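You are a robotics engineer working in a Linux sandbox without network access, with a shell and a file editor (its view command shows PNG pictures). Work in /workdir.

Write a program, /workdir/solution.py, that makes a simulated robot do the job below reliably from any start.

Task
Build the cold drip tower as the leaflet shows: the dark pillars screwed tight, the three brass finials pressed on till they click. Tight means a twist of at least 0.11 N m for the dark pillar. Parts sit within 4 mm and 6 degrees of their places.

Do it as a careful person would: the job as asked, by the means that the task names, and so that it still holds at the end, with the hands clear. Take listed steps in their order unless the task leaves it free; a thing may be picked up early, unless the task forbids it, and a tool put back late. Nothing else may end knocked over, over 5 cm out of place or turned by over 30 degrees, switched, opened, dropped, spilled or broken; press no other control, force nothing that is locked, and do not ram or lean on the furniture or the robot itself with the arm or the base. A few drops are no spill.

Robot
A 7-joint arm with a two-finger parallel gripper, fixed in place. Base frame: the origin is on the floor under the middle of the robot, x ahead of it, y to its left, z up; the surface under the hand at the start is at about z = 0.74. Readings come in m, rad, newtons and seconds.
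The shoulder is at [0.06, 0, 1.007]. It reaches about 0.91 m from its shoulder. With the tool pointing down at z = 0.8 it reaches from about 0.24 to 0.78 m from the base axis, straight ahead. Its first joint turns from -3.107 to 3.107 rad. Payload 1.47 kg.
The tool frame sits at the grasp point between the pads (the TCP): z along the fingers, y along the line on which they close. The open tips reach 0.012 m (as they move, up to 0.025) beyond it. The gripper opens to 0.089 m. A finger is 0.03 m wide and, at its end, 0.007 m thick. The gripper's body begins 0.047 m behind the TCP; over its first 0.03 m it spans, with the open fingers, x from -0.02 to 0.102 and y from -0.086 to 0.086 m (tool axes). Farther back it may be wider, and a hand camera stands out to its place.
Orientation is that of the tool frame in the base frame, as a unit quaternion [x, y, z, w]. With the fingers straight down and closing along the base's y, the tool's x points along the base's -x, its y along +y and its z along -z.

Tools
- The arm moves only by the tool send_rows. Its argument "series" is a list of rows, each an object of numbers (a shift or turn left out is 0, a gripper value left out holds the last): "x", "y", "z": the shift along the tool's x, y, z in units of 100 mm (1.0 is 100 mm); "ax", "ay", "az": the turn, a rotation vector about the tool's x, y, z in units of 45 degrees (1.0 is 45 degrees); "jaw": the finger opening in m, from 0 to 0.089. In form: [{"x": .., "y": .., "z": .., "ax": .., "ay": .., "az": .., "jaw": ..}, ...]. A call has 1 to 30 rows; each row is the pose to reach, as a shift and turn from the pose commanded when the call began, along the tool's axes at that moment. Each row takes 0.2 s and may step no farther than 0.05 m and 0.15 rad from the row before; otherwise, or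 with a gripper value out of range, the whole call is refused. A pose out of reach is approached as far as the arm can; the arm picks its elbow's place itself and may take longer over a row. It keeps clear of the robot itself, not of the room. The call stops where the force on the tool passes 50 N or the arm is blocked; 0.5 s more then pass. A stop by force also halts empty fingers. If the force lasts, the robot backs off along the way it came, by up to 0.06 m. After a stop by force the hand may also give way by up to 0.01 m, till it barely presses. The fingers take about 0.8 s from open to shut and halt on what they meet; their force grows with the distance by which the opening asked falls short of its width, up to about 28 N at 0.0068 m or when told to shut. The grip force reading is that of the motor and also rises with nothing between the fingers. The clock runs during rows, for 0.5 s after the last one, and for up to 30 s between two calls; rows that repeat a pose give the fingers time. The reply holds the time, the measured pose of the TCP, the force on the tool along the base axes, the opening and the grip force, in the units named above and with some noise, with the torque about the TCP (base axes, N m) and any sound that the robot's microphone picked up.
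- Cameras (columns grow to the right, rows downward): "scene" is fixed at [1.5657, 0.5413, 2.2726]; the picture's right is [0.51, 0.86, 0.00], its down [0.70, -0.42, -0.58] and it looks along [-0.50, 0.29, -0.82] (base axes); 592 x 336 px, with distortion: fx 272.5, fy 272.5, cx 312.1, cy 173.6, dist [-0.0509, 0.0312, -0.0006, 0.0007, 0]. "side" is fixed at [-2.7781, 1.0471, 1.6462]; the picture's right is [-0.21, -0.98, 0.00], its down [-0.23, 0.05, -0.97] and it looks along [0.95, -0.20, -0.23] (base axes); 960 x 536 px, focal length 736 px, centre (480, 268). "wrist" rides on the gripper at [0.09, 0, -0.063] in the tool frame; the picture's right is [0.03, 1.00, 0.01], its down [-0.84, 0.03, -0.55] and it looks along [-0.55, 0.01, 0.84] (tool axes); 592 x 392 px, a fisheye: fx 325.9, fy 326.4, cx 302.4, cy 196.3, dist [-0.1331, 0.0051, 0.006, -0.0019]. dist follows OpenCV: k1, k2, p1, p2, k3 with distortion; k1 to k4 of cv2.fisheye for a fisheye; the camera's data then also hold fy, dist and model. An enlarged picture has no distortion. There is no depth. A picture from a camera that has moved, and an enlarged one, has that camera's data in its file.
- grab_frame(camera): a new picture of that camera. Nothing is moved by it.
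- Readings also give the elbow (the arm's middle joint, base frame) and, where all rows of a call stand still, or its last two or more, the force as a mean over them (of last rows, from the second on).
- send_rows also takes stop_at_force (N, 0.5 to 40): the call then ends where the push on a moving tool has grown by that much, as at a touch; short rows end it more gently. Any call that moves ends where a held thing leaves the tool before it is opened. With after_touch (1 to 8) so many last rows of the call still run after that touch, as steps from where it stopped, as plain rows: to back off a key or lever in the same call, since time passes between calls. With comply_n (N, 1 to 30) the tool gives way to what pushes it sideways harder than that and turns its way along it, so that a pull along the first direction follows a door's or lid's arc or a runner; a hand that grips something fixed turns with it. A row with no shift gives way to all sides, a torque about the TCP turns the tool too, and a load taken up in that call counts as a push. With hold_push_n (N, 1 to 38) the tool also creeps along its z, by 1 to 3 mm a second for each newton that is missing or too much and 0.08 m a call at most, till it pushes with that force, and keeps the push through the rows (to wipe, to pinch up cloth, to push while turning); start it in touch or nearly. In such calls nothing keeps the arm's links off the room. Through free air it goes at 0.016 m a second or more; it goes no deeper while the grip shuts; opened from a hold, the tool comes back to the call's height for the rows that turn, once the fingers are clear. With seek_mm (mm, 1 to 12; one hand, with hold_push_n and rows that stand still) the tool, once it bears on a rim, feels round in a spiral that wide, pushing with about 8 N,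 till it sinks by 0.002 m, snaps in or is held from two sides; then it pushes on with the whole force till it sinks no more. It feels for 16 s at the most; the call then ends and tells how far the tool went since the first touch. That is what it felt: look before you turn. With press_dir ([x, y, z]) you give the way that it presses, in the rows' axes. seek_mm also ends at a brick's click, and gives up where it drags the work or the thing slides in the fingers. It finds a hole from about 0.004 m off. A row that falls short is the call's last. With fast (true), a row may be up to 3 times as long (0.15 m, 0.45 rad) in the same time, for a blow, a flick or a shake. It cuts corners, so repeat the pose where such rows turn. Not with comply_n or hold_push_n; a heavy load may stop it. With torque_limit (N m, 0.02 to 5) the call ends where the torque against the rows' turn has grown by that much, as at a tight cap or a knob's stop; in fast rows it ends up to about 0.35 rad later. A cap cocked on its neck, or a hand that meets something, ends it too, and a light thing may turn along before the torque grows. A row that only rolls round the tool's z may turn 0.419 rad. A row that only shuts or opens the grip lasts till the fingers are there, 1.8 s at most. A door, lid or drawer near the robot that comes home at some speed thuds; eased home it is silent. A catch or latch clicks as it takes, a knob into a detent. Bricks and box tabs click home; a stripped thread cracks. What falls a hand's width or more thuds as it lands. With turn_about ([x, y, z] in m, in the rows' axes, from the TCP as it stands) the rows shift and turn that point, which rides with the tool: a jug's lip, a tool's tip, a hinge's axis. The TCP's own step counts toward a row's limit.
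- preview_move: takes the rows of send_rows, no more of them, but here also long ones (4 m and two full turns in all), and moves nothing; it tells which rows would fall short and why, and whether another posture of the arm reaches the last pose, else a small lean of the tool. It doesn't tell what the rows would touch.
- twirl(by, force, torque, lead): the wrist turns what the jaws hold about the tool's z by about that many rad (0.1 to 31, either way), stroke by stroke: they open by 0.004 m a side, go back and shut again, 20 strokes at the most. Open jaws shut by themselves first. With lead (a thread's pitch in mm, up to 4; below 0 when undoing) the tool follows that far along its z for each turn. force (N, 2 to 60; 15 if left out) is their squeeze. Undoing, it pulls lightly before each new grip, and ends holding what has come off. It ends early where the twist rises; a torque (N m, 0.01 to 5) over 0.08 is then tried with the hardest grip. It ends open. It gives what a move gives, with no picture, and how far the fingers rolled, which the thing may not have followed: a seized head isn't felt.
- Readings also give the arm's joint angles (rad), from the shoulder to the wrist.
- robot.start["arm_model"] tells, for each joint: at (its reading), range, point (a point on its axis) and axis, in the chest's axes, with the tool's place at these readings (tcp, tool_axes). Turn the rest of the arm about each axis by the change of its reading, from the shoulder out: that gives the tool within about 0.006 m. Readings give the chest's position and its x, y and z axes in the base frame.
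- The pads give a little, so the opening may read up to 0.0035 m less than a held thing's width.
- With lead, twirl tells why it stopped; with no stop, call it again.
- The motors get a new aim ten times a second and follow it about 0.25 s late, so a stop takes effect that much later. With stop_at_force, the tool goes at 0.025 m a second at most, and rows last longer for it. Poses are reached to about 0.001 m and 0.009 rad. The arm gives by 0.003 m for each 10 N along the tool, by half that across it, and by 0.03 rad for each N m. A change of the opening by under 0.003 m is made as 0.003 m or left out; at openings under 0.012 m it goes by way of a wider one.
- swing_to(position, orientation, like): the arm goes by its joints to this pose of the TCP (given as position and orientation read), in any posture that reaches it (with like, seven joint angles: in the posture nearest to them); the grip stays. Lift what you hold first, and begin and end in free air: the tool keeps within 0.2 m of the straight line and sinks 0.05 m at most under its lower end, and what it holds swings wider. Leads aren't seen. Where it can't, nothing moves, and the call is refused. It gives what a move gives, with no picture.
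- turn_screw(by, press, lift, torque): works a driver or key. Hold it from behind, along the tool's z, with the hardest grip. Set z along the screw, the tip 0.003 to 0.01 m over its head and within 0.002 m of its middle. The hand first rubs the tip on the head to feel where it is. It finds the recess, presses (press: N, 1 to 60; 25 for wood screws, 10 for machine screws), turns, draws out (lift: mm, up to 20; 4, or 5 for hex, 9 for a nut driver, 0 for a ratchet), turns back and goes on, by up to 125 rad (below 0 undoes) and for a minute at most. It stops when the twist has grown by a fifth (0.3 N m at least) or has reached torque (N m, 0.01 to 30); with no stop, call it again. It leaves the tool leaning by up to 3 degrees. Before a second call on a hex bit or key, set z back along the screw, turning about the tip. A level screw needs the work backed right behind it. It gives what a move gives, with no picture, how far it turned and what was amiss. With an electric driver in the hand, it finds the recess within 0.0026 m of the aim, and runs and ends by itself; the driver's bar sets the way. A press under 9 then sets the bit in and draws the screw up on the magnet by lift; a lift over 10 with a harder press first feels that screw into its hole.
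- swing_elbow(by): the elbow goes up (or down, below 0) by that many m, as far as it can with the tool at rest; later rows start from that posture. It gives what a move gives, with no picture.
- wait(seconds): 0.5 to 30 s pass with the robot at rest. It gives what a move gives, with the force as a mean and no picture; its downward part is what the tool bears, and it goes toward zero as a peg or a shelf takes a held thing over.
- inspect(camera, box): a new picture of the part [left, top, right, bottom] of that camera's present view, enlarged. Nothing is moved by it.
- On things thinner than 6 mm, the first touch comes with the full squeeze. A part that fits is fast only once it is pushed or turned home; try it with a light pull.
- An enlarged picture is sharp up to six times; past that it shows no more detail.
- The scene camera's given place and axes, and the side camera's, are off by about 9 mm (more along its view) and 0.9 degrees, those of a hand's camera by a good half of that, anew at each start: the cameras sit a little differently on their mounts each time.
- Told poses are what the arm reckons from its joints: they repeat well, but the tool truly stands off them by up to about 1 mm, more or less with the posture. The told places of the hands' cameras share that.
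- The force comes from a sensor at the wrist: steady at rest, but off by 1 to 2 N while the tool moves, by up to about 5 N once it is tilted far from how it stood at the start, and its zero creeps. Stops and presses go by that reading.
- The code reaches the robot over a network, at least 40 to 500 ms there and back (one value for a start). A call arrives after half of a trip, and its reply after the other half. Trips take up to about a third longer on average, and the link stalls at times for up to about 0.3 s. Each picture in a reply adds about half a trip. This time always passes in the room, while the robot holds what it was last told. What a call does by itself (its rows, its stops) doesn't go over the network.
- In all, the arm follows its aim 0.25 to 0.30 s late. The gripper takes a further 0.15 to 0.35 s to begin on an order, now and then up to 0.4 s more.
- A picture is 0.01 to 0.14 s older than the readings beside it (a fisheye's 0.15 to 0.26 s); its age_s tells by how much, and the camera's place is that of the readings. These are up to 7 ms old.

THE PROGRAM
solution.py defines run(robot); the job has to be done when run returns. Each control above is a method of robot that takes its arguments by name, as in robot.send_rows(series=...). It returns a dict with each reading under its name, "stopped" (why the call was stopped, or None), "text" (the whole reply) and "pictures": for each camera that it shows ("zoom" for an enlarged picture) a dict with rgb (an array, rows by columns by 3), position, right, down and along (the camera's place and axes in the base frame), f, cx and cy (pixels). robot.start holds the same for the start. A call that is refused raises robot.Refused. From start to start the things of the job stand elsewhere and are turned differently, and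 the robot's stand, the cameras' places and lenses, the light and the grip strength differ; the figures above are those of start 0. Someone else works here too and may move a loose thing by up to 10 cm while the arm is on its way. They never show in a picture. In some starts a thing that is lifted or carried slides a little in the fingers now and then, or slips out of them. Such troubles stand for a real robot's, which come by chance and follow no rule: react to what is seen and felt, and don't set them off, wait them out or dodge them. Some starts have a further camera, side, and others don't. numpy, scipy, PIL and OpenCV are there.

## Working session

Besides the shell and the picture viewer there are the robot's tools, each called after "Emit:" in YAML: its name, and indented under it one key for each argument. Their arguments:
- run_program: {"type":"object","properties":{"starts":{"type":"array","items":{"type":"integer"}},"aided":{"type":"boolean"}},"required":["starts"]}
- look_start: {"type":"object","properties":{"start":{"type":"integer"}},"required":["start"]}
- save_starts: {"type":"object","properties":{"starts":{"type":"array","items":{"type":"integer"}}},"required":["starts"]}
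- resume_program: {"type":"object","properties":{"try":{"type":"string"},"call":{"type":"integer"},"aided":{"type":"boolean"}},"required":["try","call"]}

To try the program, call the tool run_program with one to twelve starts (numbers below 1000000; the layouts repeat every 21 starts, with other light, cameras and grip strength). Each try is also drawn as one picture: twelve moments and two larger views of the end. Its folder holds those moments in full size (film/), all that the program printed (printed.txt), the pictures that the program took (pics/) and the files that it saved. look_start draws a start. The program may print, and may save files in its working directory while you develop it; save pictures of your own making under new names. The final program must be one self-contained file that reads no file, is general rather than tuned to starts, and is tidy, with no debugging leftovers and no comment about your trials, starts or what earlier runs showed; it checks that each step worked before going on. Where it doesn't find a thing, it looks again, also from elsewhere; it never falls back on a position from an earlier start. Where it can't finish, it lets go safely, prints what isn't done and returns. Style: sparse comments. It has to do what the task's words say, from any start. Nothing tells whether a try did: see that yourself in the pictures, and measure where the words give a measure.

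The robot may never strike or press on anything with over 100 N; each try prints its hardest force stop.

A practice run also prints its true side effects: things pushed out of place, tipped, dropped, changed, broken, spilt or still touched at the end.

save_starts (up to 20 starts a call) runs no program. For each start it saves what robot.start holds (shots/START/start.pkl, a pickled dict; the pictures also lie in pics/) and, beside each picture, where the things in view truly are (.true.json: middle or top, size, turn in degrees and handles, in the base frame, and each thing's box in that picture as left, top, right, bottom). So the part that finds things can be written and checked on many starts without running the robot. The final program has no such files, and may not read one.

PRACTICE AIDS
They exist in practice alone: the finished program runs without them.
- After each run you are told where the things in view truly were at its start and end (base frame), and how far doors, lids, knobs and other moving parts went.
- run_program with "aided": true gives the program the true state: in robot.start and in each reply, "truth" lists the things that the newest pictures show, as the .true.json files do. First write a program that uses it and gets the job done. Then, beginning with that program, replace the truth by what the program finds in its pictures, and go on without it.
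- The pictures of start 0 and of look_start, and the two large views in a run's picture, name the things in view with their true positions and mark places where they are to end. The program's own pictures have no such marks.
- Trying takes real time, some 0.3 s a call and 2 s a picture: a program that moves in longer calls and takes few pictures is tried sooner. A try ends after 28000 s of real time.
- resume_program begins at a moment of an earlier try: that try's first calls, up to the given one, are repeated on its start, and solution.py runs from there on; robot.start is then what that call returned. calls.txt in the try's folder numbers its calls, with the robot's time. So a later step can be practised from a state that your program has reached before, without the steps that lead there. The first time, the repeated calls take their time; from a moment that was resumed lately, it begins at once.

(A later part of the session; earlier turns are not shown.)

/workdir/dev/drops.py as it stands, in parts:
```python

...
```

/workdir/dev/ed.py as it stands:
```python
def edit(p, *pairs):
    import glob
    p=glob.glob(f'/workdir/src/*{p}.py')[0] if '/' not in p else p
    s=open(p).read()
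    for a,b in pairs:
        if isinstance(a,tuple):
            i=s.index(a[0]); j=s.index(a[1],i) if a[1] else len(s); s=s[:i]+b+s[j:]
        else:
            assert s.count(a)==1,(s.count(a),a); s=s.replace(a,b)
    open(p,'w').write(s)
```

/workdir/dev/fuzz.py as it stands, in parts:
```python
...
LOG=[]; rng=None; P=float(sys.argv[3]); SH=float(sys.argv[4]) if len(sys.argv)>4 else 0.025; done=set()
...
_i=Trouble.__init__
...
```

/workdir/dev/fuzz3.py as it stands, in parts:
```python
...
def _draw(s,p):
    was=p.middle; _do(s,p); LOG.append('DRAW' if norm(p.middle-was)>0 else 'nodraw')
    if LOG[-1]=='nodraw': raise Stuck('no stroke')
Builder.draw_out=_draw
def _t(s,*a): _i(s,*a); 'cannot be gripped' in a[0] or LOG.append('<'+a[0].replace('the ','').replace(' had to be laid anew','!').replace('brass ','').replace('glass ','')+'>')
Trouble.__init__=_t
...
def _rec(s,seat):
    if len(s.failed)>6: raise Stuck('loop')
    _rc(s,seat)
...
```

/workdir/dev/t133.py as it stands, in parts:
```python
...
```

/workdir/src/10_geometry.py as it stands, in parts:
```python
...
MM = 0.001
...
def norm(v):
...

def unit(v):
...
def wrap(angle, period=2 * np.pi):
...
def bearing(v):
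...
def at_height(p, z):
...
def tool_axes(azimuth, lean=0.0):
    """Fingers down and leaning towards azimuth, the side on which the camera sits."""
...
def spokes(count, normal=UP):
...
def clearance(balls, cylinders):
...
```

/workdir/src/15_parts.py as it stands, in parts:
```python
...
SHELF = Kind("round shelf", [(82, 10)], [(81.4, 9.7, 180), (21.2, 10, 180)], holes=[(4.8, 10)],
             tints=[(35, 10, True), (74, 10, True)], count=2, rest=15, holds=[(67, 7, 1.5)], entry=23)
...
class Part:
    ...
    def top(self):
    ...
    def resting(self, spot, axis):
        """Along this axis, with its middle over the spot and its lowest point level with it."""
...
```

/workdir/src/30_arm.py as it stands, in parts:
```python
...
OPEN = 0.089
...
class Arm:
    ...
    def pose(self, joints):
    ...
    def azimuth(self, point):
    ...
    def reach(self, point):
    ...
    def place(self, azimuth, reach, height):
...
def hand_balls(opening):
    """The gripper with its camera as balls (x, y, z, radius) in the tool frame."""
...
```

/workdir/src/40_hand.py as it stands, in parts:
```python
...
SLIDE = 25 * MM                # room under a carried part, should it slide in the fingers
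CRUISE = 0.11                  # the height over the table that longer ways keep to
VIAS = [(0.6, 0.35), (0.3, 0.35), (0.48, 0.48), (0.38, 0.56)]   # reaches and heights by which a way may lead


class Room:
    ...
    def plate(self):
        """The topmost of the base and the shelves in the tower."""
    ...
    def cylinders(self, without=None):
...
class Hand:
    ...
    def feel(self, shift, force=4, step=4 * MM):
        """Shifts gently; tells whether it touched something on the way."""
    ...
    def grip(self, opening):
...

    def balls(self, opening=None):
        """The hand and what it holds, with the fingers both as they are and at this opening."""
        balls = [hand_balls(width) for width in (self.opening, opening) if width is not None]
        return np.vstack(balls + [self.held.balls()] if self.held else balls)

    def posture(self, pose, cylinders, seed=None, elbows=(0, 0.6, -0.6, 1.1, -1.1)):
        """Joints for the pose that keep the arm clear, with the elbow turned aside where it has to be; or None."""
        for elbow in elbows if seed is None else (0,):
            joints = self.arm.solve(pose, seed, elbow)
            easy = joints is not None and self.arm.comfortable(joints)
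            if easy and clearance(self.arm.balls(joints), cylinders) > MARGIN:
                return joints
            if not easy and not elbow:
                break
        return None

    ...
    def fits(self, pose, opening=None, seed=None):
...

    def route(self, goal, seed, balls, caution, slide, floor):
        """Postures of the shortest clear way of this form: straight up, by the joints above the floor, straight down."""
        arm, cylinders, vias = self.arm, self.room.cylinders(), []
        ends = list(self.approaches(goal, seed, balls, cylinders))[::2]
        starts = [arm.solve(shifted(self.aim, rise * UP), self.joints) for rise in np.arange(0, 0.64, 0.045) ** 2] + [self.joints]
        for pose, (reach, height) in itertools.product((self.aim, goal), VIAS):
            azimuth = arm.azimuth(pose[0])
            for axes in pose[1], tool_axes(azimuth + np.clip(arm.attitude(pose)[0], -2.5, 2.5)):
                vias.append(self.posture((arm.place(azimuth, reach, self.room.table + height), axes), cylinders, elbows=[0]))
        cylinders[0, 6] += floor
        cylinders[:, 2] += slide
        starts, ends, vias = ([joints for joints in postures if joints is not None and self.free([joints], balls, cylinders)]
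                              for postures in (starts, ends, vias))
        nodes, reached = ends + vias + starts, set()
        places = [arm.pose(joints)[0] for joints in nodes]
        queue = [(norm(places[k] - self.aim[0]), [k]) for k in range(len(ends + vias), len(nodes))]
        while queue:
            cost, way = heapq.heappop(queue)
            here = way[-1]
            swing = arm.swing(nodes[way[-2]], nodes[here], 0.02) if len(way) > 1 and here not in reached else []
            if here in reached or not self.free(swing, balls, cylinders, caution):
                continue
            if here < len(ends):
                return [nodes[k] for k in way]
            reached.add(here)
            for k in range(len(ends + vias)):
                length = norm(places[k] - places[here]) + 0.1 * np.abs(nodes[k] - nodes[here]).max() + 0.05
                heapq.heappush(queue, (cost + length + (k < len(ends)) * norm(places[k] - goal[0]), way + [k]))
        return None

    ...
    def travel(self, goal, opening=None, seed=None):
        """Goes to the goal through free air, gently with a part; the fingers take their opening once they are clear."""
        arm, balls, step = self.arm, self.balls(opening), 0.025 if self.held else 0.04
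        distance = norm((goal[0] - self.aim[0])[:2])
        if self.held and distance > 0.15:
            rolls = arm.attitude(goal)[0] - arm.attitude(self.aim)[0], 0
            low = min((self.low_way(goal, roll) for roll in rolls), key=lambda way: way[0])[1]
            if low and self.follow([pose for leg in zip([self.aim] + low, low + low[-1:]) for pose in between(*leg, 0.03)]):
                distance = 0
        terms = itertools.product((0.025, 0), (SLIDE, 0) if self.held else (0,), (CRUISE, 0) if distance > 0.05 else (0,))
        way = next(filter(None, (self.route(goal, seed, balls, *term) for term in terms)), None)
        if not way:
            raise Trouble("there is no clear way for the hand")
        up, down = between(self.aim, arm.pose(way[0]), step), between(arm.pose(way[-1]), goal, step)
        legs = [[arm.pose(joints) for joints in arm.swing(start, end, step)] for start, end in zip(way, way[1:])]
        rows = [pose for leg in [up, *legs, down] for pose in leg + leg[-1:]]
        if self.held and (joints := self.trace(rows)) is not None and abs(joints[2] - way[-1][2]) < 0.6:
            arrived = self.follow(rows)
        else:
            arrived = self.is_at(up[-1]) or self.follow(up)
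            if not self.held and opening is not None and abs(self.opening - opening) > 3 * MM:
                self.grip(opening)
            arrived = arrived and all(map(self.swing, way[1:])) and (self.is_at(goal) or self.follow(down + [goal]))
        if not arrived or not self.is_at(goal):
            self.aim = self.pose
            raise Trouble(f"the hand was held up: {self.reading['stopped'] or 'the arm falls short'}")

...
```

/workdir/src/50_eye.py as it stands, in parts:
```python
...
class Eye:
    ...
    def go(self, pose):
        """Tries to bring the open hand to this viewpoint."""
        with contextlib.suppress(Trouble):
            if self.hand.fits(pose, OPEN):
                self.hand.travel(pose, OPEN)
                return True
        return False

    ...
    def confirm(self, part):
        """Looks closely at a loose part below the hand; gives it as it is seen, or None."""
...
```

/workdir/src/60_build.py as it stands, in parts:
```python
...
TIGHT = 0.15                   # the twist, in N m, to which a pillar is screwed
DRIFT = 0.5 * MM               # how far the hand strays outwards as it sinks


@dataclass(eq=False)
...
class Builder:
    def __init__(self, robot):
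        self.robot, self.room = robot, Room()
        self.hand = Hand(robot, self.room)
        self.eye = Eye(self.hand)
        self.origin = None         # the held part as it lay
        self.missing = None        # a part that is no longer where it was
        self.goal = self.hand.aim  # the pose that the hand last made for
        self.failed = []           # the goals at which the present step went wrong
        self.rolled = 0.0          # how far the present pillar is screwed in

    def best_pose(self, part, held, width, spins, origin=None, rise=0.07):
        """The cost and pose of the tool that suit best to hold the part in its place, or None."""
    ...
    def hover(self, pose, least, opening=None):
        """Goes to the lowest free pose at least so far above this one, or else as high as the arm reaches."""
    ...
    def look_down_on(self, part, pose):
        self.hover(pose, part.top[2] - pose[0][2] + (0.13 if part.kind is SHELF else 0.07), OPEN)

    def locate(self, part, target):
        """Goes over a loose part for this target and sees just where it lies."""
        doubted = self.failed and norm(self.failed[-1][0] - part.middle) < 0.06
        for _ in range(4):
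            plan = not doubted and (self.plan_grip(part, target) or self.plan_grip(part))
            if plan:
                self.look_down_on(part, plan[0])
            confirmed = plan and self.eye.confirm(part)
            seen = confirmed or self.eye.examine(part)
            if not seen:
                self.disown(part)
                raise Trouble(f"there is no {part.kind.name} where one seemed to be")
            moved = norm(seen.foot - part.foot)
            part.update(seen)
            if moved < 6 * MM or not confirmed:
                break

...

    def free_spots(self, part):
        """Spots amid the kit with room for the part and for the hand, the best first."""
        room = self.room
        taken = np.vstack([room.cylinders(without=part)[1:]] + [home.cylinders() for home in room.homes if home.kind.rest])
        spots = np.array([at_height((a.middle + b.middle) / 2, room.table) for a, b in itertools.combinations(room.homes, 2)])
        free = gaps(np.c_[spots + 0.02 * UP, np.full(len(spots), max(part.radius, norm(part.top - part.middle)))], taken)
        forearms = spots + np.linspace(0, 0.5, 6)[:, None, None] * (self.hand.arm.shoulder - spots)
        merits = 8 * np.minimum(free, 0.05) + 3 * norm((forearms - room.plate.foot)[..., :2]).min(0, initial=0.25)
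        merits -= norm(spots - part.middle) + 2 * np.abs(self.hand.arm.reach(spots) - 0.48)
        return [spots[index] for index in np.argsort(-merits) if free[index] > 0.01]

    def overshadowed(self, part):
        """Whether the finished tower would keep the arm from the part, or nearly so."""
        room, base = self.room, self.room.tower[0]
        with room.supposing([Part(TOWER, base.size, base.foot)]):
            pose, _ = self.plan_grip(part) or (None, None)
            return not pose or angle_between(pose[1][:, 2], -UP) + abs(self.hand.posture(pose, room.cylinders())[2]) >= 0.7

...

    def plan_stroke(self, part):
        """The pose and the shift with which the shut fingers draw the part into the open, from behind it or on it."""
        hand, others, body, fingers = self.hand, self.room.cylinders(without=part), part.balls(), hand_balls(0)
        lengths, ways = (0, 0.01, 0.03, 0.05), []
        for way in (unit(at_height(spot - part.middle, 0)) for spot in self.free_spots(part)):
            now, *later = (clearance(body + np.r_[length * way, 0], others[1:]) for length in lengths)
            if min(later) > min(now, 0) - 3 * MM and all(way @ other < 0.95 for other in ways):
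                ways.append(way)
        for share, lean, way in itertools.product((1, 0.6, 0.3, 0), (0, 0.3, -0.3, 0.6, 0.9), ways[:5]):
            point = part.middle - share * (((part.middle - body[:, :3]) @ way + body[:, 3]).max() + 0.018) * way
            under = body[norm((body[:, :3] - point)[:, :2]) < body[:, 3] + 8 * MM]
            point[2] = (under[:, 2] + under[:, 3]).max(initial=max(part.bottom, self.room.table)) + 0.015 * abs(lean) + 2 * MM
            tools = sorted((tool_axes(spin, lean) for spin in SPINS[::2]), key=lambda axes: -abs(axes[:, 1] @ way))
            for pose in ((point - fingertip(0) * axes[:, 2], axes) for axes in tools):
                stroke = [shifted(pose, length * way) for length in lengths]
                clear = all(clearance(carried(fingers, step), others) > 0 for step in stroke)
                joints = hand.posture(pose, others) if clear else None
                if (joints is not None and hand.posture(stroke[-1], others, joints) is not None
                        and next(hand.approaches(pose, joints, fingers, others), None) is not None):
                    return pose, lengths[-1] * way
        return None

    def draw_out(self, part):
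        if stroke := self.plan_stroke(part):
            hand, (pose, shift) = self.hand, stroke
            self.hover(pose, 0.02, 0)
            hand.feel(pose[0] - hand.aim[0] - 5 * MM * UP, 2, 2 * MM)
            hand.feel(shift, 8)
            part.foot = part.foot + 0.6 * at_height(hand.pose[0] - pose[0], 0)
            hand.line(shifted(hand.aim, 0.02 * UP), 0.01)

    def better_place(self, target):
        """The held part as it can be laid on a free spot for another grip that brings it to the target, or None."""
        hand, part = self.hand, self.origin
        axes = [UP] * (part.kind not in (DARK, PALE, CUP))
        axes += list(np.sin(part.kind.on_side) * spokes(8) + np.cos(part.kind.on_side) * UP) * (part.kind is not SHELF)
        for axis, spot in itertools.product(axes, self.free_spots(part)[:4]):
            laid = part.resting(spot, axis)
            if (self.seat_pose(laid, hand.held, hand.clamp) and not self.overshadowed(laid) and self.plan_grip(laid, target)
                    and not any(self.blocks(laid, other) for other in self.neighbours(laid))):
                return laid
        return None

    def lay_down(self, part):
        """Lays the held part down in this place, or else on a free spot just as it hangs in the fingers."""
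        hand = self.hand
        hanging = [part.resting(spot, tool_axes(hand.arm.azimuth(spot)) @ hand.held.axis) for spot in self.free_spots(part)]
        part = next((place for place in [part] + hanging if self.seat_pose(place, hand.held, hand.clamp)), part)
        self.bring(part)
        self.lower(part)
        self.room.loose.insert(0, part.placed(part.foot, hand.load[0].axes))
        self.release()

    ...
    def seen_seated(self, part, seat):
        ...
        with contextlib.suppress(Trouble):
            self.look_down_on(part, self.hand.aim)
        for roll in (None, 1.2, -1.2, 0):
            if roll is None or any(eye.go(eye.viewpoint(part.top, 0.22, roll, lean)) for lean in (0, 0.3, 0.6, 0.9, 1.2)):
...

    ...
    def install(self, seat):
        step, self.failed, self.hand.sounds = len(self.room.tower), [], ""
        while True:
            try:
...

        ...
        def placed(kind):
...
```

```bash
cd /workdir && cp -r src dev/src_v3 && grep -n "free_spots" src/*.py && python3 - <<'EOF'
exec(open('/workdir/dev/ed.py').read())
edit('build',
(('    def free_spots(self, part):','    def overshadowed'),'''    def free_places(self, part, axis_at):
        """The part on spots amid the kit, along the axis given for each, with room for it and the hand; the best first."""
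        room = self.room
        taken = np.vstack([room.cylinders(without=part)[1:]] + [home.cylinders() for home in room.homes if home.kind.rest])
        spots = np.array([at_height((a.middle + b.middle) / 2, room.table) for a, b in itertools.combinations(room.homes, 2)])
        places = [part.resting(spot, axis_at(spot)) for spot in spots]
        free = np.array([clearance(place.balls(), taken) for place in places])
        forearms = spots + np.linspace(0, 0.5, 6)[:, None, None] * (self.hand.arm.shoulder - spots)
        merits = 8 * np.minimum(free, 0.05) + 3 * norm((forearms - room.plate.foot)[..., :2]).min(0, initial=0.25)
        merits -= norm(spots - part.middle) + 2 * np.abs(self.hand.arm.reach(spots) - 0.48)
        return [places[index] for index in np.argsort(-merits) if free[index] > 0.012]

'''),
('''        for way in (unit(at_height(spot - part.middle, 0)) for spot in self.free_spots(part)):
''','''        spots = [place.middle for place in self.free_places(part, lambda _: part.axis)]
        around = self.room.plate.foot + (0.15 + part.radius) * spokes(16)
        for spot in spots + sorted(around, key=lambda spot: abs(hand.arm.reach(spot) - 0.48)):
            way = unit(at_height(spot - part.middle, 0))
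'''),
('ways[:5]','ways[:7]'),
('''            self.hover(pose, 0.02, 0)
''','''            if hand.fits(hand.aim, 0, hand.joints):
                hand.grip(0)
            self.hover(pose, 0.02, 0)
'''),
('''        for axis, spot in itertools.product(axes, self.free_spots(part)[:4]):
            laid = part.resting(spot, axis)
''','''        for laid in (place for axis in axes for place in self.free_places(part, lambda _: axis)[:4]):
'''),
('''        hanging = [part.resting(spot, tool_axes(hand.arm.azimuth(spot)) @ hand.held.axis) for spot in self.free_spots(part)]
''','''        hanging = self.free_places(part, lambda spot: tool_axes(hand.arm.azimuth(spot)) @ hand.held.axis)
'''),
('''        self.hover(pose, part.top[2] - pose[0][2] + (0.13 if part.kind is SHELF else 0.07), OPEN)
''','''        """Tries to bring the open hand over the part, turned as in this pose."""
        with contextlib.suppress(Trouble):
            self.hover(pose, part.top[2] - pose[0][2] + (0.13 if part.kind is SHELF else 0.07), OPEN)
            return True
        return False
'''),
('''            if plan:
                self.look_down_on(part, plan[0])
            confirmed = plan and self.eye.confirm(part)
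''','''            confirmed = plan and self.look_down_on(part, plan[0]) and self.eye.confirm(part)
'''),
('''        with contextlib.suppress(Trouble):
            self.look_down_on(part, self.hand.aim)
''','''        self.look_down_on(part, self.hand.aim)
'''))
edit('hand',
('''# reaches and heights by which a way may lead
''','''# reaches and heights by which a way may lead
DETOURS = [(aside, -lift, 0, 0, 0, 0, 0) for aside in (-0.4, 0, 0.4) for lift in (0.1, 0.4)]   # turns of the shoulder
'''),
('def route(self, goal, seed, balls, caution, slide, floor):','def route(self, goal, seed, balls, detours, caution, slide, floor):'),
('''        cylinders[0, 6] += floor
''','''        vias += filter(arm.comfortable, (joints + detour for joints in [self.joints] + ends[-1:] for detour in detours))
        cylinders[0, 6] += floor
'''),
('''        terms = itertools.product((0.025, 0), (SLIDE, 0) if self.held else (0,), (CRUISE, 0) if distance > 0.05 else (0,))
''','''        slides, floors = (SLIDE, 0) if self.held else (0,), (CRUISE, 0) if distance > 0.05 else (0,)
        terms = itertools.product(([], DETOURS), (0.025, 0), slides, floors)
'''))
EOF
F=$(cat /tmp/f3a_*.txt | grep STUCK | cut -d' ' -f1); A=$(echo "$F" | awk 'NR%2' | paste -sd,); Bb=$(echo "$F" | awk 'NR%2==0' | paste -sd,); echo $A $Bb > /tmp/fails.txt
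export OMP_NUM_THREADS=1 OPENBLAS_NUM_THREADS=1; timeout 560 python3 dev/fuzz3.py $A - 0 > /tmp/g0.txt 2>&1 & timeout 560 python3 dev/fuzz3.py $Bb - 0 > /tmp/g1.txt 2>&1; wait; cat /tmp/g0.txt /tmp/g1.txt | sort -n | sed 's/there is no //g; s/ for hand//g' | cut -c1-130
```

```text
src/60_build.py:184:    def free_spots(self, part):
src/60_build.py:229:        for way in (unit(at_height(spot - part.middle, 0)) for spot in self.free_spots(part)):
src/60_build.py:261:        for axis, spot in itertools.product(axes, self.free_spots(part)[:4]):
src/60_build.py:271:        hanging = [part.resting(spot, tool_axes(hand.arm.azimuth(spot)) @ hand.held.axis) for spot in self.free_spots(part)]
0 L0 r0.44 step1 pillar lying gap15 at-118 4s ok <dark pillar!>
13 L13 r0.54 step12 finial lying gap2 at-15 21s STUCK DRAW <clear way> <clear way> <clear way> <clear way> <clear way> <clear way 
14 L14 r0.48 step13 finial lying gap40 at18 45s STUCK DRAW DRAW <clear way> <clear way> <clear way> <clear way> <clear way> <clear
34 L13 r0.49 step14 finial lying gap15 at-25 18s STUCK <room> <room> <room> <room> <room> <room> <room>
48 L6 r0.53 step10 pillar lying gap2 at45 11s ok DRAW DRAW DRAW DRAW DRAW
52 L10 r0.43 step13 finial up gap2 at-88 14s ok DRAW DRAW DRAW DRAW DRAW
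58 L16 r0.37 step2 pillar lying gap15 at130 4s ok <dark pillar!>
67 L4 r0.52 step10 pillar lying gap2 at-107 7s ok DRAW DRAW <pale pillar!>
87 L3 r0.58 step11 shelf up gap40 at21 6s STUCK nodraw
90 L6 r0.54 step13 finial lying gap15 at-7 13s ok DRAW DRAW DRAW DRAW DRAW DRAW
93 L9 r0.54 step16 globe lying gap40 at17 73s STUCK DRAW DRAW DRAW DRAW DRAW <clear way> <clear way> <clear way> <clear way> <clea
127 L1 r0.48 step12 finial lying gap2 at12 3s STUCK DRAW nodraw
129 L3 r0.56 step14 finial lying gap15 at41 20s STUCK DRAW DRAW DRAW DRAW DRAW DRAW DRAW
132 L6 r0.54 step17 cover lying gap2 at14 56s STUCK DRAW <clear way> <clear way> <clear way> <clear way> <clear way> <clear way fo
150 L3 r0.56 step16 globe up gap40 at16 66s ok DRAW DRAW DRAW <room> <room> <room>
166 L19 r0.46 step13 finial lying gap2 at-113 5s ok DRAW DRAW
171 L3 r0.56 step1 pillar lying gap2 at-66 3s ok DRAW DRAW
181 L13 r0.53 step10 pillar lying gap2 at32 12s ok DRAW DRAW DRAW DRAW
188 L20 r0.49 step16 globe lying gap15 at-41 15s STUCK DRAW DRAW DRAW DRAW DRAW DRAW DRAW
189 L0 r0.43 step17 cover lying gap2 at-35 13s ok DRAW DRAW DRAW DRAW <globe cover!>
192 L3 r0.58 step3 pillar lying gap2 at24 6s ok <dark pillar!>
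203 L14 r0.48 step12 finial lying gap2 at-27 18s STUCK DRAW DRAW DRAW DRAW DRAW DRAW DRAW
217 L7 r0.54 step8 pillar lying gap2 at55 6s ok DRAW <pale pillar!>
218 L8 r0.51 step9 pillar lying gap15 at-11 21s STUCK <room> <room> <room> <room> DRAW DRAW DRAW DRAW
223 L13 r0.54 step13 finial lying gap2 at-64 16s STUCK DRAW DRAW DRAW DRAW <room> <room> <room> <room>
227 L17 r0.47 step17 cover lying gap2 at-173 18s STUCK DRAW DRAW DRAW DRAW DRAW DRAW DRAW
244 L13 r0.50 step15 cup lying gap2 at-14 14s STUCK DRAW DRAW DRAW DRAW DRAW DRAW <globe!>
245 L14 r0.46 step16 globe lying gap2 at-179 17s STUCK DRAW DRAW DRAW DRAW DRAW DRAW DRAW
248 L17 r0.48 step2 pillar lying gap2 at87 4s ok <dark pillar!>
258 L6 r0.55 step11 shelf up gap2 at-8 10s ok DRAW
260 L8 r0.51 step12 finial lying gap15 at-17 8s STUCK DRAW DRAW DRAW DRAW nodraw
263 L11 r0.52 step15 cup lying gap2 at37 15s STUCK DRAW DRAW DRAW DRAW DRAW DRAW DRAW
265 L13 r0.51 step17 cover lying gap2 at87 17s STUCK DRAW DRAW DRAW DRAW DRAW DRAW DRAW
267 L15 r0.37 step2 pillar lying gap2 at179 6s ok DRAW <dark pillar!>
276 L3 r0.58 step10 pillar lying gap15 at15 3s STUCK nodraw
```

```bash
cd /workdir && python3 - <<'EOF'
s=open('dev/fuzz3.py').read()
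s=s.replace("LOG.append('DRAW' if norm(p.middle-was)>0 else 'nodraw')","o=p.middle-s.room.tower[0].foot; LOG.append('D%.0f@%.0f'%(1e3*norm(o[:2]),np.degrees(wrap(bearing(o)-s.hand.arm.azimuth(s.room.tower[0].foot)))) if norm(p.middle-was)>0 else 'nodraw')")
s=s.replace("len(s.failed)>6","len(s.failed)>10")
s=s.replace("def _t(s,*a): _i(s,*a); 'cannot be gripped' in a[0] or LOG.append('<'+","def _t(s,*a): _i(s,*a); st=[f.name for f in traceback.extract_stack()]; 'cannot be gripped' in a[0] or 'go' in st or 'look_down_on' in st or LOG.append('<'+[x for x in st if x not in ('_t','travel','hover')][-1]+':'+")
open('dev/fuzz3.py','w').write(s)
EOF
cat > dev/f3.sh <<'EOF'
#!/bin/bash
# f3.sh n1 n2 ... 
cd /workdir; export OMP_NUM_THREADS=1 OPENBLAS_NUM_THREADS=1
A=$(echo $@ | tr ' ' '\n' | awk 'NR%2' | paste -sd,); B=$(echo $@ | tr ' ' '\n' | awk 'NR%2==0' | paste -sd,)
python3 dev/${F:-fuzz3}.py $A - 0 > /tmp/g0.txt 2>&1 & python3 dev/${F:-fuzz3}.py $B - 0 > /tmp/g1.txt 2>&1; wait
cat /tmp/g0.txt /tmp/g1.txt | sort -n | sed 's/there is no //g; s/ for hand//g' | cut -c1-170 > /tmp/g.txt
EOF
chmod +x dev/f3.sh; dev/f3.sh 13 14 34 93 129 132 188 203 218 223 227 244 245 260 263 265; cat /tmp/g.txt
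```

```text
13 L13 r0.54 step12 finial lying gap2 at-15 18s STUCK D114@0 <locate:finial where one seemed to be> SEEK nodraw
14 L14 r0.48 step13 finial lying gap40 at18 41s STUCK D125@10 D117@23 <locate:finial where one seemed to be> SEEK
34 L13 r0.49 step14 finial lying gap15 at-25 25s STUCK <draw_out:room> <draw_out:room> <draw_out:room> <draw_out:room> <draw_out:room> <draw_out:there
93 L9 r0.54 step16 globe lying gap40 at17 70s STUCK D161@27 D139@19 D152@8 D131@-0 D129@13 <locate:globe where one seemed to be> SEEK
129 L3 r0.56 step14 finial lying gap15 at41 27s STUCK D117@27 D110@42 D111@57 D119@72 D134@83 D122@96 D117@110 D118@125 D127@138 D119@151 D116@166
132 L6 r0.54 step17 cover lying gap2 at14 47s STUCK D102@31 <locate:globe cover where one seemed to be> SEEK
188 L20 r0.49 step16 globe lying gap15 at-41 28s ok D134@-53 D144@-42 D136@-54 D145@-42 D138@-54 D147@-42 D140@-54 D148@-43 D141@-54 D165@-47
203 L14 r0.48 step12 finial lying gap2 at-27 20s ok D111@-43 D109@-58 D114@-73 D122@-59 D135@-47 D113@-57 D106@-73 D128@-83 D152@-91
218 L8 r0.51 step9 pillar lying gap15 at-11 26s ok <grasp:room> <grasp:room> <grasp:room> D146@0 D132@11 D131@-2 D117@10 D110@25 D111@41
223 L13 r0.54 step13 finial lying gap2 at-64 16s STUCK D123@-78 D125@-64 D134@-77 D147@-88 <grasp:room> <grasp:room> <grasp:room> <grasp:room> <grasp:room for 
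227 L17 r0.47 step17 cover lying gap2 at-173 27s STUCK D121@-159 D113@-174 D123@-160 D115@-174 D126@-160 D117@-174 D127@-160 D118@-173 D127@-160 D119@-173 <pick:globe cov
244 L13 r0.50 step15 cup lying gap2 at-14 15s ok D125@-27 D128@-41 D129@-55 D132@-67 D141@-79 D156@-90 <pick:globe!> <pick:drip cup!>
245 L14 r0.46 step16 globe lying gap2 at-179 18s ok D146@-167 D149@-156 D158@-145 D155@-134 D167@-144 D161@-134 D181@-127 <pick:globe!>
260 L8 r0.51 step12 finial lying gap15 at-17 7s STUCK D107@-31 D113@-16 D110@-31 D105@-16 nodraw
263 L11 r0.52 step15 cup lying gap2 at37 14s ok D130@50 D127@63 D130@76 D124@90 D127@103 D135@115 D149@126
265 L13 r0.51 step17 cover lying gap2 at87 75s STUCK D122@73 D133@60 D130@47 D120@60 D133@73 D131@60 D123@47 D126@60 D118@47 D124@61 D137@74
```

```bash
cd /workdir && grep -n "balls(opening\|\.balls(OPEN\|hand.balls(\|self.balls(" src/[456]*.py; python3 - <<'EOF'
exec(open('/workdir/dev/ed.py').read())
edit('hand',
(('    def balls(self, opening=None):','    def posture'),'''    def balls(self, opening=None):
        """The hand and what it holds, with the fingers at this opening or else as they are."""
        balls = hand_balls(self.opening if opening is None else opening)
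        return np.vstack([balls, self.held.balls()]) if self.held else balls

'''),
('''        starts, ends, vias = ([joints for joints in postures if joints is not None and self.free([joints], balls, cylinders)]
                              for postures in (starts, ends, vias))
''','''        starts, ends, vias = ([joints for joints in postures if joints is not None and self.free([joints], balls, cylinders)]
                              for postures in (starts, ends, vias))
        starts = [joints for joints in starts if self.free([joints], self.balls(), cylinders)]
'''))
edit('build',
('''            if hand.fits(hand.aim, 0, hand.joints):
                hand.grip(0)
''',''),
(('    def free_places(self','    def overshadowed'),'''    def rate(self, part, places):
        """For each of these places of the part, how much room it has there and how well the hand gets at it."""
        room, spots = self.room, np.array([place.middle for place in places])
        taken = np.vstack([room.cylinders(without=part)[1:]] + [home.cylinders() for home in room.homes if home.kind.rest])
        free = np.array([clearance(place.balls(), taken) for place in places])
        forearms = spots + np.linspace(0, 0.5, 26)[:, None, None] * (self.hand.arm.shoulder - spots)
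        passing = norm((forearms - room.plate.foot)[..., :2]).min(0, initial=0.25)
        return free, 8 * np.minimum(free, 0.05) + 3 * passing - 2 * np.abs(self.hand.arm.reach(spots) - 0.48)

    def free_places(self, part, axis_at):
        """The part on free spots amid the kit, along the axis given for each; the best first."""
        spots = np.array([at_height((a.middle + b.middle) / 2, self.room.table) for a, b in itertools.combinations(self.room.homes, 2)])
        places = [part.resting(spot, axis_at(spot)) for spot in spots]
        free, merits = self.rate(part, places)
        return [places[index] for index in np.argsort(norm(spots - part.middle) - merits) if free[index] > 0.012]

'''),
(('    def plan_stroke(self','            point = part.middle - share'),'''    def slides(self, part):
        """The level ways, to a free spot or about the tower, along which the part can slide, each with what that gains."""
        others, body, ways = self.room.cylinders(without=part)[1:], part.balls(), spokes(18)
        onward = [unit(at_height(place.middle - part.middle, 0)) for place in self.free_places(part, lambda _: part.axis)]
        _, (present, *merits) = self.rate(part, [part] + [part.placed(part.foot + STROKE[-1] * way) for way in ways])
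        for way, merit in zip(ways, merits):
            now, *later = (clearance(body + np.r_[length * way, 0], others) for length in STROKE)
            by_tower = norm((part.middle + STROKE[-1] * way - self.room.plate.foot)[:2]) < 0.16 + part.radius
            if merit > present + 0.03 and min(later) > min(now, 0) - 3 * MM and (by_tower or any(way @ other > 0.97 for other in onward)):
                yield way, merit - present

    def plan_stroke(self, part):
        """The pose and the shift with which the shut fingers draw the part into the open, from behind it or on it."""
        hand, others, body, fingers = self.hand, self.room.cylinders(without=part), part.balls(), hand_balls(0)
        options = [(gain * (1 + 2 * share) / (1 + abs(lean)), share, lean, way) for way, gain in self.slides(part)
                   for share in (1, 0.6, 0.3, 0) for lean in (0, 0.3, -0.3, 0.6, 0.9)]
        for _, share, lean, way in sorted(options, key=lambda option: -option[0]):
'''),
('for length in lengths]','for length in STROKE]'),
('return pose, lengths[-1] * way','return pose, STROKE[-1] * way'),
('''# how far the hand strays outwards as it sinks
''','''# how far the hand strays outwards as it sinks
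STROKE = (0, 0.01, 0.03, 0.05)  # the stages of a stroke that slides a part over the table
'''))
EOF
dev/f3.sh 13 14 34 93 129 132 188 203 218 223 227 244 245 260 263 265 48 52 87 90 127 150 181 189 276 171 67; cat /tmp/g.txt
```

```text
src/40_hand.py:124:        balls = [hand_balls(width) for width in (self.opening, opening) if width is not None]
src/40_hand.py:148:        return clearance(carried(self.balls(opening), pose), cylinders) > MARGIN and self.posture(pose, cylinders, seed) is not None
src/40_hand.py:207:        arm, cylinders, balls, (origin, axes) = self.arm, self.room.cylinders(), self.balls(), self.aim
src/40_hand.py:243:        arm, balls, step = self.arm, self.balls(opening), 0.025 if self.held else 0.04
src/60_build.py:81:        opened = hand_balls(width + 0.011 * (width > 0))
src/60_build.py:82:        balls, poses = np.vstack([opened, hand_balls(width)]), [pose_for(part, held, spin) for spin in spins]
src/60_build.py:154:        roomy = clearance(carried(hand_balls(width + 0.016), pose), self.room.cylinders(without=part)[1:]) > 2 * MM
src/60_build.py:230:        hand, others, body, fingers = self.hand, self.room.cylinders(without=part), part.balls(), hand_balls(0)
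13 L13 r0.54 step12 finial lying gap2 at-15 26s ok D126@-27 D133@-40 D125@-53 D124@-67 D130@-81 D142@-92 D139@-105 D144@-117 D155@-128 <pick:finial!>
14 L14 r0.48 step13 finial lying gap40 at18 4s ok D147@30
34 L13 r0.49 step14 finial lying gap15 at-25 7s ok D126@-39 <pick:finial!>
48 L6 r0.53 step10 pillar lying gap2 at45 4s ok D107@61 D104@77
52 L10 r0.43 step13 finial up gap2 at-88 5s ok D115@-103 <pick:globe!>
67 L4 r0.52 step10 pillar lying gap2 at-107 4s ok D132@-116 <pick:pale pillar!>
87 L3 r0.58 step11 shelf up gap40 at21 5s STUCK nodraw
90 L6 r0.54 step13 finial lying gap15 at-7 7s STUCK D127@6 D138@18 D143@31 D134@42 nodraw
93 L9 r0.54 step16 globe lying gap40 at17 9s STUCK D172@26 D175@36 D174@46 nodraw
127 L1 r0.48 step12 finial lying gap2 at12 3s STUCK D91@30 nodraw
129 L3 r0.56 step14 finial lying gap15 at41 4s STUCK D121@55 D136@67 nodraw
132 L6 r0.54 step17 cover lying gap2 at14 50s STUCK <draw_out:room> D108@30 <locate:globe cover where one seemed to be> SEEK
150 L3 r0.56 step16 globe up gap40 at16 17s ok D189@7
171 L3 r0.56 step1 pillar lying gap2 at-66 1s STUCK nodraw
181 L13 r0.53 step10 pillar lying gap2 at32 1s STUCK nodraw
188 L20 r0.49 step16 globe lying gap15 at-41 7s ok D166@-35 D187@-42
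189 L0 r0.43 step17 cover lying gap2 at-35 5s ok D120@-25 <pick:globe cover!>
203 L14 r0.48 step12 finial lying gap2 at-27 5s STUCK D114@-43 D139@-35 nodraw
218 L8 r0.51 step9 pillar lying gap15 at-11 7s ok <pick:pale pillar!>
223 L13 r0.54 step13 finial lying gap2 at-64 8s ok D128@-76 D139@-88 <pick:finial!>
227 L17 r0.47 step17 cover lying gap2 at-173 9s ok D140@-174 <pick:globe cover!>
244 L13 r0.50 step15 cup lying gap2 at-14 10s STUCK D139@-26 D157@-17 D157@-28 nodraw
245 L14 r0.46 step16 globe lying gap2 at-179 8s ok D168@-171 D182@-162 <pick:globe!>
260 L8 r0.51 step12 finial lying gap15 at-17 3s STUCK D145@-24 nodraw
263 L11 r0.52 step15 cup lying gap2 at37 17s ok D135@49 D149@60 D147@71 D141@83 D142@95 D139@107 D141@119 D149@130
265 L13 r0.51 step17 cover lying gap2 at87 8s ok D125@101 D151@107 <pick:globe cover!>
276 L3 r0.58 step10 pillar lying gap15 at15 3s STUCK nodraw
```

```bash
cd /workdir && python3 - <<'EOF'
exec(open('/workdir/dev/ed.py').read())
edit('build',
(('    def slides(self','    def plan_stroke'),'''    def slides(self, part):
        """The ways, to a free spot or about the tower, along which the part can slide, each with its merit."""
        others, body, ways = self.room.cylinders(without=part)[1:], part.balls(), spokes(24)
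        onward = [unit(at_height(place.middle - part.middle, 0)) for place in self.free_places(part, lambda _: part.axis)]
        ends = [part.placed(part.foot + STROKE[-1] * way) for way in ways]
        for way, end, merit in zip(ways, ends, self.rate(part, ends)[1]):
            now, *later = (clearance(body + np.r_[length * way, 0], others) for length in STROKE)
            by_tower = norm((end.middle - self.room.plate.foot)[:2]) < 0.18 + part.radius
            if min(later) > min(now, 0) - 3 * MM and (by_tower or any(way @ other > 0.98 for other in onward)):
                yield way, merit + 2 * way @ self.slid

'''),
('''        options = [(gain * (1 + 2 * share) / (1 + abs(lean)), share, lean, way) for way, gain in self.slides(part)
''','''        options = [(merit + 0.25 * share - 0.15 * abs(lean), share, lean, way) for way, merit in self.slides(part)
'''),
('''            hand, (pose, shift) = self.hand, stroke
''','''            hand, (pose, self.slid) = self.hand, stroke
'''),
('hand.feel(shift, 8)','hand.feel(self.slid, 8)'),
('''        self.rolled = 0.0          # how far the present pillar is screwed in
''','''        self.rolled = 0.0          # how far the present pillar is screwed in
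        self.slid = np.zeros(3)    # the latest stroke of the present step
'''),
('''        step, self.failed, self.hand.sounds = len(self.room.tower), [], ""
''','''        step, self.failed, self.slid, self.hand.sounds = len(self.room.tower), [], np.zeros(3), ""
'''))
EOF
dev/f3.sh 13 14 34 93 129 132 188 203 218 223 227 244 245 260 263 265 48 52 87 90 127 150 181 189 276 171 67; cat /tmp/g.txt; python3 dev/t133.py 2>&1| grep "^grip\|^stroke"
```

```text
13 L13 r0.54 step12 finial lying gap2 at-15 16s ok D128@-26 D142@-38 D137@-50 D132@-63 D133@-76 D141@-88
14 L14 r0.48 step13 finial lying gap40 at18 4s ok D144@30
34 L13 r0.49 step14 finial lying gap15 at-25 6s ok D126@-39 <pick:finial!>
48 L6 r0.53 step10 pillar lying gap2 at45 4s ok D110@61 D112@76
52 L10 r0.43 step13 finial up gap2 at-88 5s ok D113@-103 <pick:globe!>
67 L4 r0.52 step10 pillar lying gap2 at-107 3s ok D127@-119 <pick:pale pillar!>
87 L3 r0.58 step11 shelf up gap40 at21 6s STUCK nodraw
90 L6 r0.54 step13 finial lying gap15 at-7 41s STUCK D133@4 D145@15 D146@27 D138@39 D130@51 D120@64 D117@79 <locate:finial where one seemed to be> SEEK
93 L9 r0.54 step16 globe lying gap40 at17 14s ok D175@26 D182@35 D173@44 D169@54 D162@64
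127 L1 r0.48 step12 finial lying gap2 at12 11s ok D94@30 D93@47 D94@66 D104@82 D121@94 <pick:finial!>
129 L3 r0.56 step14 finial lying gap15 at41 10s ok D126@55 D136@67 D161@73 D184@80 <pick:finial!>
132 L6 r0.54 step17 cover lying gap2 at14 43s STUCK D105@31 <locate:globe cover where one seemed to be> SEEK
150 L3 r0.56 step16 globe up gap40 at16 17s ok D187@7
171 L3 r0.56 step1 pillar lying gap2 at-66 5s ok D113@-82 D124@-95 D141@-106 D155@-116
181 L13 r0.53 step10 pillar lying gap2 at32 6s ok D158@42 D170@51
188 L20 r0.49 step16 globe lying gap15 at-41 6s ok D159@-32 D183@-38
189 L0 r0.43 step17 cover lying gap2 at-35 35s ok D93@-53 D98@-70 <locate:globe cover where one seemed to be> SEEK <pick:globe cover!>
203 L14 r0.48 step12 finial lying gap2 at-27 9s ok D116@-43 D112@-57 D107@-72 D117@-87 D134@-98
218 L8 r0.51 step9 pillar lying gap15 at-11 6s ok <pick:pale pillar!>
223 L13 r0.54 step13 finial lying gap2 at-64 9s ok D124@-78 D133@-90 D141@-103 <pick:globe!> <pick:finial!>
227 L17 r0.47 step17 cover lying gap2 at-173 9s ok D140@-173 <pick:globe cover!>
244 L13 r0.50 step15 cup lying gap2 at-14 18s ok D136@-27 D142@-38 D138@-51 D135@-63 D144@-75 D152@-87 D143@-98 D147@-110 D149@-121
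245 L14 r0.46 step16 globe lying gap2 at-179 10s ok D176@-174 D188@-166 D204@-158 <pick:globe!>
260 L8 r0.51 step12 finial lying gap15 at-17 17s ok D108@-31 D126@-19 D151@-14 D173@-21 D176@-31 D178@-41
263 L11 r0.52 step15 cup lying gap2 at37 14s ok D140@48 D151@59 D144@70 D135@82 D133@95 D137@107 D147@118 D155@129
265 L13 r0.51 step17 cover lying gap2 at87 6s ok D122@101 D126@115 D136@128 D145@139
276 L3 r0.58 step10 pillar lying gap15 at15 4s STUCK nodraw
grip None 0.06574153900146484
stroke ('[650.2,-234.8,785.8]', '[-0.3,-0.0,-0.96]', '[0.0,-1.0,0.0]', '[0.0,50.0,0.0]') 0.19826674461364746
```

```bash
cd /workdir && cat dev/mk.sh; cat dev/hooks.py 2>/dev/null | head -120; ls dev; cat dev/s.sh dev/ln.sh
```

```text
#!/bin/bash
# [DROP=p] mk.sh LAST [try step]
cd /workdir
R=None; [ -n "$2" ] && R="'/workdir/runs/$2/state$3.pkl'" && grep "^STEP $3 " runs/$2/log.txt
( cat src/*.py; echo; echo "_LAST=$1; _RESUME=$R; _DROP=${DROP:-0}"; cat dev/hooks.py; [ -n "$DROP" ] && cat dev/drops.py ) > solution.py; python3 -c "exec(open('solution.py').read())"

# ======== practice hooks
import pickle, time, traceback, os
np.set_printoptions(suppress=True, linewidth=200)
_f = lambda v, k=1e3, n=1: str(np.round(np.asarray(v, float) * k, n).tolist()).replace(' ', '')
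class _Robot:
    def __init__(s, r): s.r = r; s.start = r.start; s.Refused = r.Refused; s.n = 0; s.truth = r.start.get('truth'); s.log = open('log.txt', 'w')
    def __getattr__(s, name):
        def call(**k):
            s.n += 1
            r = getattr(s.r, name)(**k)
            if r.get('truth'): s.truth = r['truth']
            who = '>'.join(f.name for f in traceback.extract_stack()[:-1] if f.name in _NAMES)[-44:]
            if name == 'preview_move' and ('short by' in r['text']): _say('  preview', s.n, r['text'][:160])
            if 'position' in r:
                std = ('time_s', 'position', 'orientation', 'force', 'torque', 'grip_', 'joint', 'elbow', 'chest', 'mean force', 'truth')
                extra = ' '.join(l for l in r['text'].split('\n') if not l.startswith(std))
                opts = {a: b for a, b in k.items() if a not in ('series', 'press_dir', 'position', 'orientation', 'like')}
                print(f"#{s.n} {r['time_s']:.0f}s {who} {name if name != 'send_rows' else len(k['series'])} {opts or ''} p{_f(r['position'])} F{_f(r.get('mean force', r['force']), 1)} T{_f(r['torque'], 1, 2)} w{r['grip_width']*1e3:.1f} q{_f(r['joint angles'], 1)} {extra[:260]}", file=s.log, flush=True)
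                if name == 'twirl' or 'heard' in extra or 'reach' in extra or (r['stopped'] and 'stop_at_force' not in k): _say('  ' + name, s.n, k.get('hold_push_n', ''), _f(r['force'], 1), extra[:120])
            return r
        return call
_NAMES = {n for c in (Builder, Eye, Hand) for n in vars(c)} - {'build', 'install', 'follow', 'line'}
_R = None; _plain = Eye.view
def _say(*a):
    print(*a, file=_R.log, flush=True)
def _draw(v, parts, name):
    im = np.asarray(v.picture['rgb'])[..., ::-1].copy(); im[v.clear < 0.5, 0] = 120
    for p in parts:
        for u in outline(p, v, 3)[0][0]:
            if abs(u).max() < 5000: cv2.circle(im, tuple(int(x) for x in np.round(u * 8)), 7, (255, 0, 255), -1, cv2.LINE_AA, 3)
    cv2.imwrite(f'v{_R.n:04d}_{name}.jpg', im)
def _wrap(cls, name, after):
    old = getattr(cls, name)
    def new(self, *a, **k):
        pre = copy.deepcopy(a[0].foot) if a and isinstance(a[0], Part) else copy.copy(getattr(getattr(self, 'hand', None), 'held', None))
        r = old(self, *a, **k); after(self, r, pre, *a); return r
    setattr(cls, name, new)
def _view(s, v, pre, p):
    s.last = v; v.file = os.path.abspath(f'p{_R.n:04d}.pkl')
    q = dict(p); q['rgb'] = cv2.imencode('.png', p['rgb'])[1]
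    pickle.dump(dict(q, pose=s.hand.pose, jaw=s.hand.opening, q=s.hand.joints, mount=s.mount, state=_state(s.room, s, s.hand)), open(f'p{_R.n:04d}.pkl', 'wb'))
_short = lambda p: p.kind.name.split()[0 if 'pillar' in p.kind.name else -1]
_last = [0]; _refine = refine
def refine(*a, **k):
    r = _refine(*a, **k); _last[0] = r.score; return r
_D = lambda p: p and (round(float(p.score), 2), _f(p.middle, 1e3, 0), int(np.degrees(p.tilt)))
def _seek(s, r, pre, *a):
    _say('  seek', _R.n, 'done')
def _strays(s, r, pre, *a):
    _say('  strays', _R.n, [_D(p) for p in r])
_views = []; _hunt = hunt
def hunt(p, v, *a):
    r = _hunt(p, v, *a); _views[:] = [v, r]; return r
def _examine(s, r, pre, p, *a):
    _draw(s.last, [r] if r else _views[1][:1] if _views else [], 'exam_' + _short(p)); _say('  examine', _R.n, _short(p), _D(p), '->', _D(r), '' if r or not _views else [_D(x) for x in _views[1][:1]]); _views.clear()
def _confirm(s, r, pre, p, *a):
    _draw(s.last, [r or p], 'see_' + _short(p)); _say('  confirm', _R.n, _short(p), r and (round(float(r.score), 2), _f(r.middle), 'moved', _f(r.foot - pre), 'axis', _f(r.axis, 1, 3)))
def _measure(s, r, pre, p, *a):
    r, p = bool(r), r or p.placed(p.foot, score=_last[0])
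    _draw(s.last, [p], 'tower_' + _short(p)); _say('  measure', _R.n, _short(p), r, round(float(p.score), 2), _f(p.foot), 'moved', _f(p.foot - pre), 'axis', _f(p.axis[:2], 1, 3), 'spin', _f(bearing(p.axes[:, 0]), 57.3))
def _held(s, r, pre, *a):
    h = s.hand.held; _draw(s.last, [h.carried(s.hand.pose)], 'held_' + _short(h)); _say('  held', _R.n, _short(h), round(float(h.score), 2), 'foot moved', _f(h.foot - pre.foot), 'turned', _f(turn_of(h.axes @ pre.axes.T), 1, 3))
def _stock(s, r, pre, *a):
    _say('  stock', [(_short(p), round(float(p.score), 2), _f(p.middle[:2], 1e3, 0)) for p in s.room.loose])
def _cal(s, r, pre, *a):
    _say('  cal', len(a[1]), _f(s.mount), 'base', _f(r.foot), round(r.size * 1e3, 4))
_P = lambda p: p and (p.kind.name, p.size, p.foot, p.axes, p.score)
_K = {k.name: k for k in KIT + [BASE]}
_U = lambda t: t and Part(_K[t[0]], *t[1:])
def _state(room, eye, hand):
    return dict(table=room.table, fixtures=room.fixtures, loose=[_P(p) for p in room.loose], tower=[_P(p) for p in room.tower], mount=eye.mount, neutral=eye.neutral, held=_P(hand.held), aim=hand.aim, n=_R.n, homes=[_P(p) for p in room.homes], stations=[(pose, os.path.basename(v.file)) for pose, v in eye.stations])
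for _n, _a in (('view', _view), ('confirm', _confirm), ('measure', _measure), ('measure_held', _held), ('take_stock', _stock), ('seek', _seek), ('strays', _strays), ('examine', _examine), ('calibrate', _cal)): _wrap(Eye, _n, _a)
_grasp = Builder.grasp
def _grasped(s, p, pose, w):
    h = p.seen_from(pose); lean = angle_between(pose[1][:, 2], -UP); pitch = np.arctan2(h.axis[0], -h.axis[2])
    if lean > 0.2 or p.lying and p.kind is not FINIAL: _say('  grasp', _R.n, _short(p), f'lean {lean:.2f} pitch {pitch:.2f} w {w*1e3:.0f}')
    return _grasp(s, p, pose, w)
Builder.grasp = _grasped
_note = Hand.note
def _noted(s, r):
    try: _note(s, r)
    except Trouble:
        p = s.load[0]; _say('  SLIP', _R.n, _short(p), f'h {(p.bottom - s.room.table)*1e3:.0f} d {norm((p.foot - s.room.tower[0].foot)[:2])*1e3:.0f} w {s.opening*1e3:.0f}'); raise
Hand.note = _noted
_al = Builder.aligned
def _aligned(s, t):
    s.hand.goal = _al(s, t); return s.hand.goal
Builder.aligned = _aligned
_feel = Hand.feel
def _felt(s, *a, **k):
    r = _feel(s, *a, **k)
    if traceback.extract_stack()[-2].name == 'lower': _say('  lowered', _R.n, r, _f(s.pose[0] - s.goal[0]), 'F', _f(s.reading['force'], 1))
    return r
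Hand.feel = _felt
_init = Trouble.__init__
def _trouble(s, *a): _init(s, *a); _say('  TROUBLE', _R.n, *a)
Trouble.__init__ = _trouble
class _Stop(BaseException): pass
_install = Builder.install
def _inst(s, seat):
    k = len(s.room.tower)
    pickle.dump(_state(s.room, s.eye, s.hand), open(f'state{k}.pkl', 'wb')); _say(f'STEP {k} {seat.kind.name} after call {_R.n} cpu {time.process_time():.0f}')
    if k > _LAST: raise _Stop
    return _install(s, seat)
Builder.install = _inst
_run = run
def run(robot):
    global _R
    _R = _Robot(robot)
    try:
        if _RESUME:
            st = pickle.load(open(_RESUME, 'rb')); first = pickle.load(open(os.path.dirname(_RESUME) + '/start.pkl', 'rb')); now = _R.start; _R.start = first
            pickle.dump(first, open('start.pkl', 'wb'))
            def survey(eye):
                room, hand = eye.room, eye.hand; hand.note(now); _R.n = st['n']
                room.table, room.fixtures, room.loose, room.tower = st['table'], st['fixtures'], [_U(p) for p in st['loose']], [_U(p) for p in st['tower']]
                eye.mount, eye.neutral, hand.held, hand.aim = st['mount'], st['neutral'], _U(st['held']), st['aim'] or hand.pose; eye.lens.remount(eye.mount)
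                room.homes = [_U(p) for p in st['homes']]
                for pose, name in st['stations']:
ba.py
cal.pkl
collect.py
drops.py
ed.py
end.py
ev.py
f3.sh
final_v1.py
final_v2.py
final_v3.py
fuzz.py
fuzz2.py
fuzz3.py
hooks.py
lay.py
lg.sh
ln.sh
mk.sh
mont.py
off.py
ortho.py
pic.py
prof.py
reach.py
rp.py
s.sh
sm.py
src_v3
t119.py
t133.py
t_bias.py
t_bias2.py
t_block.py
t_cal.py
t_dims.py
t_exam.py
t_fin.py
t_find.py
t_glass.py
t_held.py
t_hunt.py
t_lay.py
t_leaf.py
t_map.py
t_margin.py
t_posts.py
t_posts2.py
t_rack.py
t_seek.py
t_shadow.py
t_spin.py
t_stock.py
tops.py
truth.py
upic.py
why3.py
why4.py
xlib.py
#!/bin/bash
python3 /workdir/dev/sm.py "$@" | sed "s/'//g; s/\.0\([],]\)/\1/g; s/<send_rows[^>]*held thing[^>]*>//g; s/TROUBLE/T/g; s/examine/ex/g; s/ the / /g; s/\(brass\|glass\|round\|coffee\|drip\) //g; s/, / /g; s/ -> /→/g"
#!/bin/bash
# ln.sh run from to [width]: all log lines between two calls
awk -v a=$2 -v b=$3 '/^#/{n=substr($1,2)+0} n>=a && n<=b' /workdir/runs/$1/log.txt | sed "s/'//g; s/, / /g; s/ T\[[^]]*\]//; s/look_down_on>hover>//; s/>go_along//; s/stopped in row \([0-9]*\): the force on the tool changed.*/touch\1/; s/stop_at_force: //" | cut -c1-${4:-170}
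```

```bash
cd /workdir && tail -n +120 dev/hooks.py; cat dev/drops.py; dev/mk.sh 20
```

```text
                for pose, name in st['stations']:
                    p = pickle.load(open(os.path.dirname(_RESUME) + '/' + name, 'rb')); pickle.dump(p, open(name, 'wb')); p['rgb'] = cv2.imdecode(p['rgb'], 1)
                    keep = hand.pose, hand.opening; hand.pose, hand.opening = p['pose'], p['jaw']; eye.stations.append((pose, _plain(eye, p))); hand.pose, hand.opening = keep; eye.stations[-1][1].file = name
            Eye.survey = survey
        else:
            pickle.dump(dict(robot.start), open('start.pkl', 'wb'))
        _run(_R); _say('END', _R.n); pickle.dump(_R.grab_frame(camera='scene').get('truth'), open('end.pkl', 'wb'))
    except _Stop: pass
    except Exception: _say(traceback.format_exc()); print(traceback.format_exc().splitlines()[-1])

# ======== practice: open the fingers somewhere on the way
_rng = np.random.default_rng(int(time.time())); _left = [None]; _dropped = set()
_put = Builder.put
def _putting(s, seat):
    k = len(s.room.tower)
    _left[0] = int(_rng.integers(0, 36)) if k not in _dropped and _rng.random() < _DROP else None; _dropped.add(k)
    try: return _put(s, seat)
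    finally: _left[0] = None
Builder.put = _putting
_follow = Hand.follow
def _following(s, poses, jaw=None, **k):
    if _left[0] is None or not s.held or traceback.extract_stack()[-2].name != 'travel': return _follow(s, poses, jaw, **k)
    n = _left[0]
    if s.held.kind in GLASS: n = min([n] + [max(i - 2, 0) for i, p in enumerate(poses) if s.held.carried(p).bottom > s.room.table + 0.1])
    if n >= len(poses): _left[0] -= len(poses); return _follow(s, poses, jaw, **k)
    _left[0] = None; poses = poses + poses[-1:] * 3; first = max(0, n - 24)
    if first: _follow(s, poses[:first])
    rows = s.rows(poses[first:n + 3]); rows[n - first]['jaw'] = min(OPEN, s.opening + 0.01)
    s.note(_R.send_rows(series=rows)); _say('  DROP'); s.grip(min(OPEN, s.opening + 0.02)); s.grip(0)
    return False
Hand.follow = _following
```

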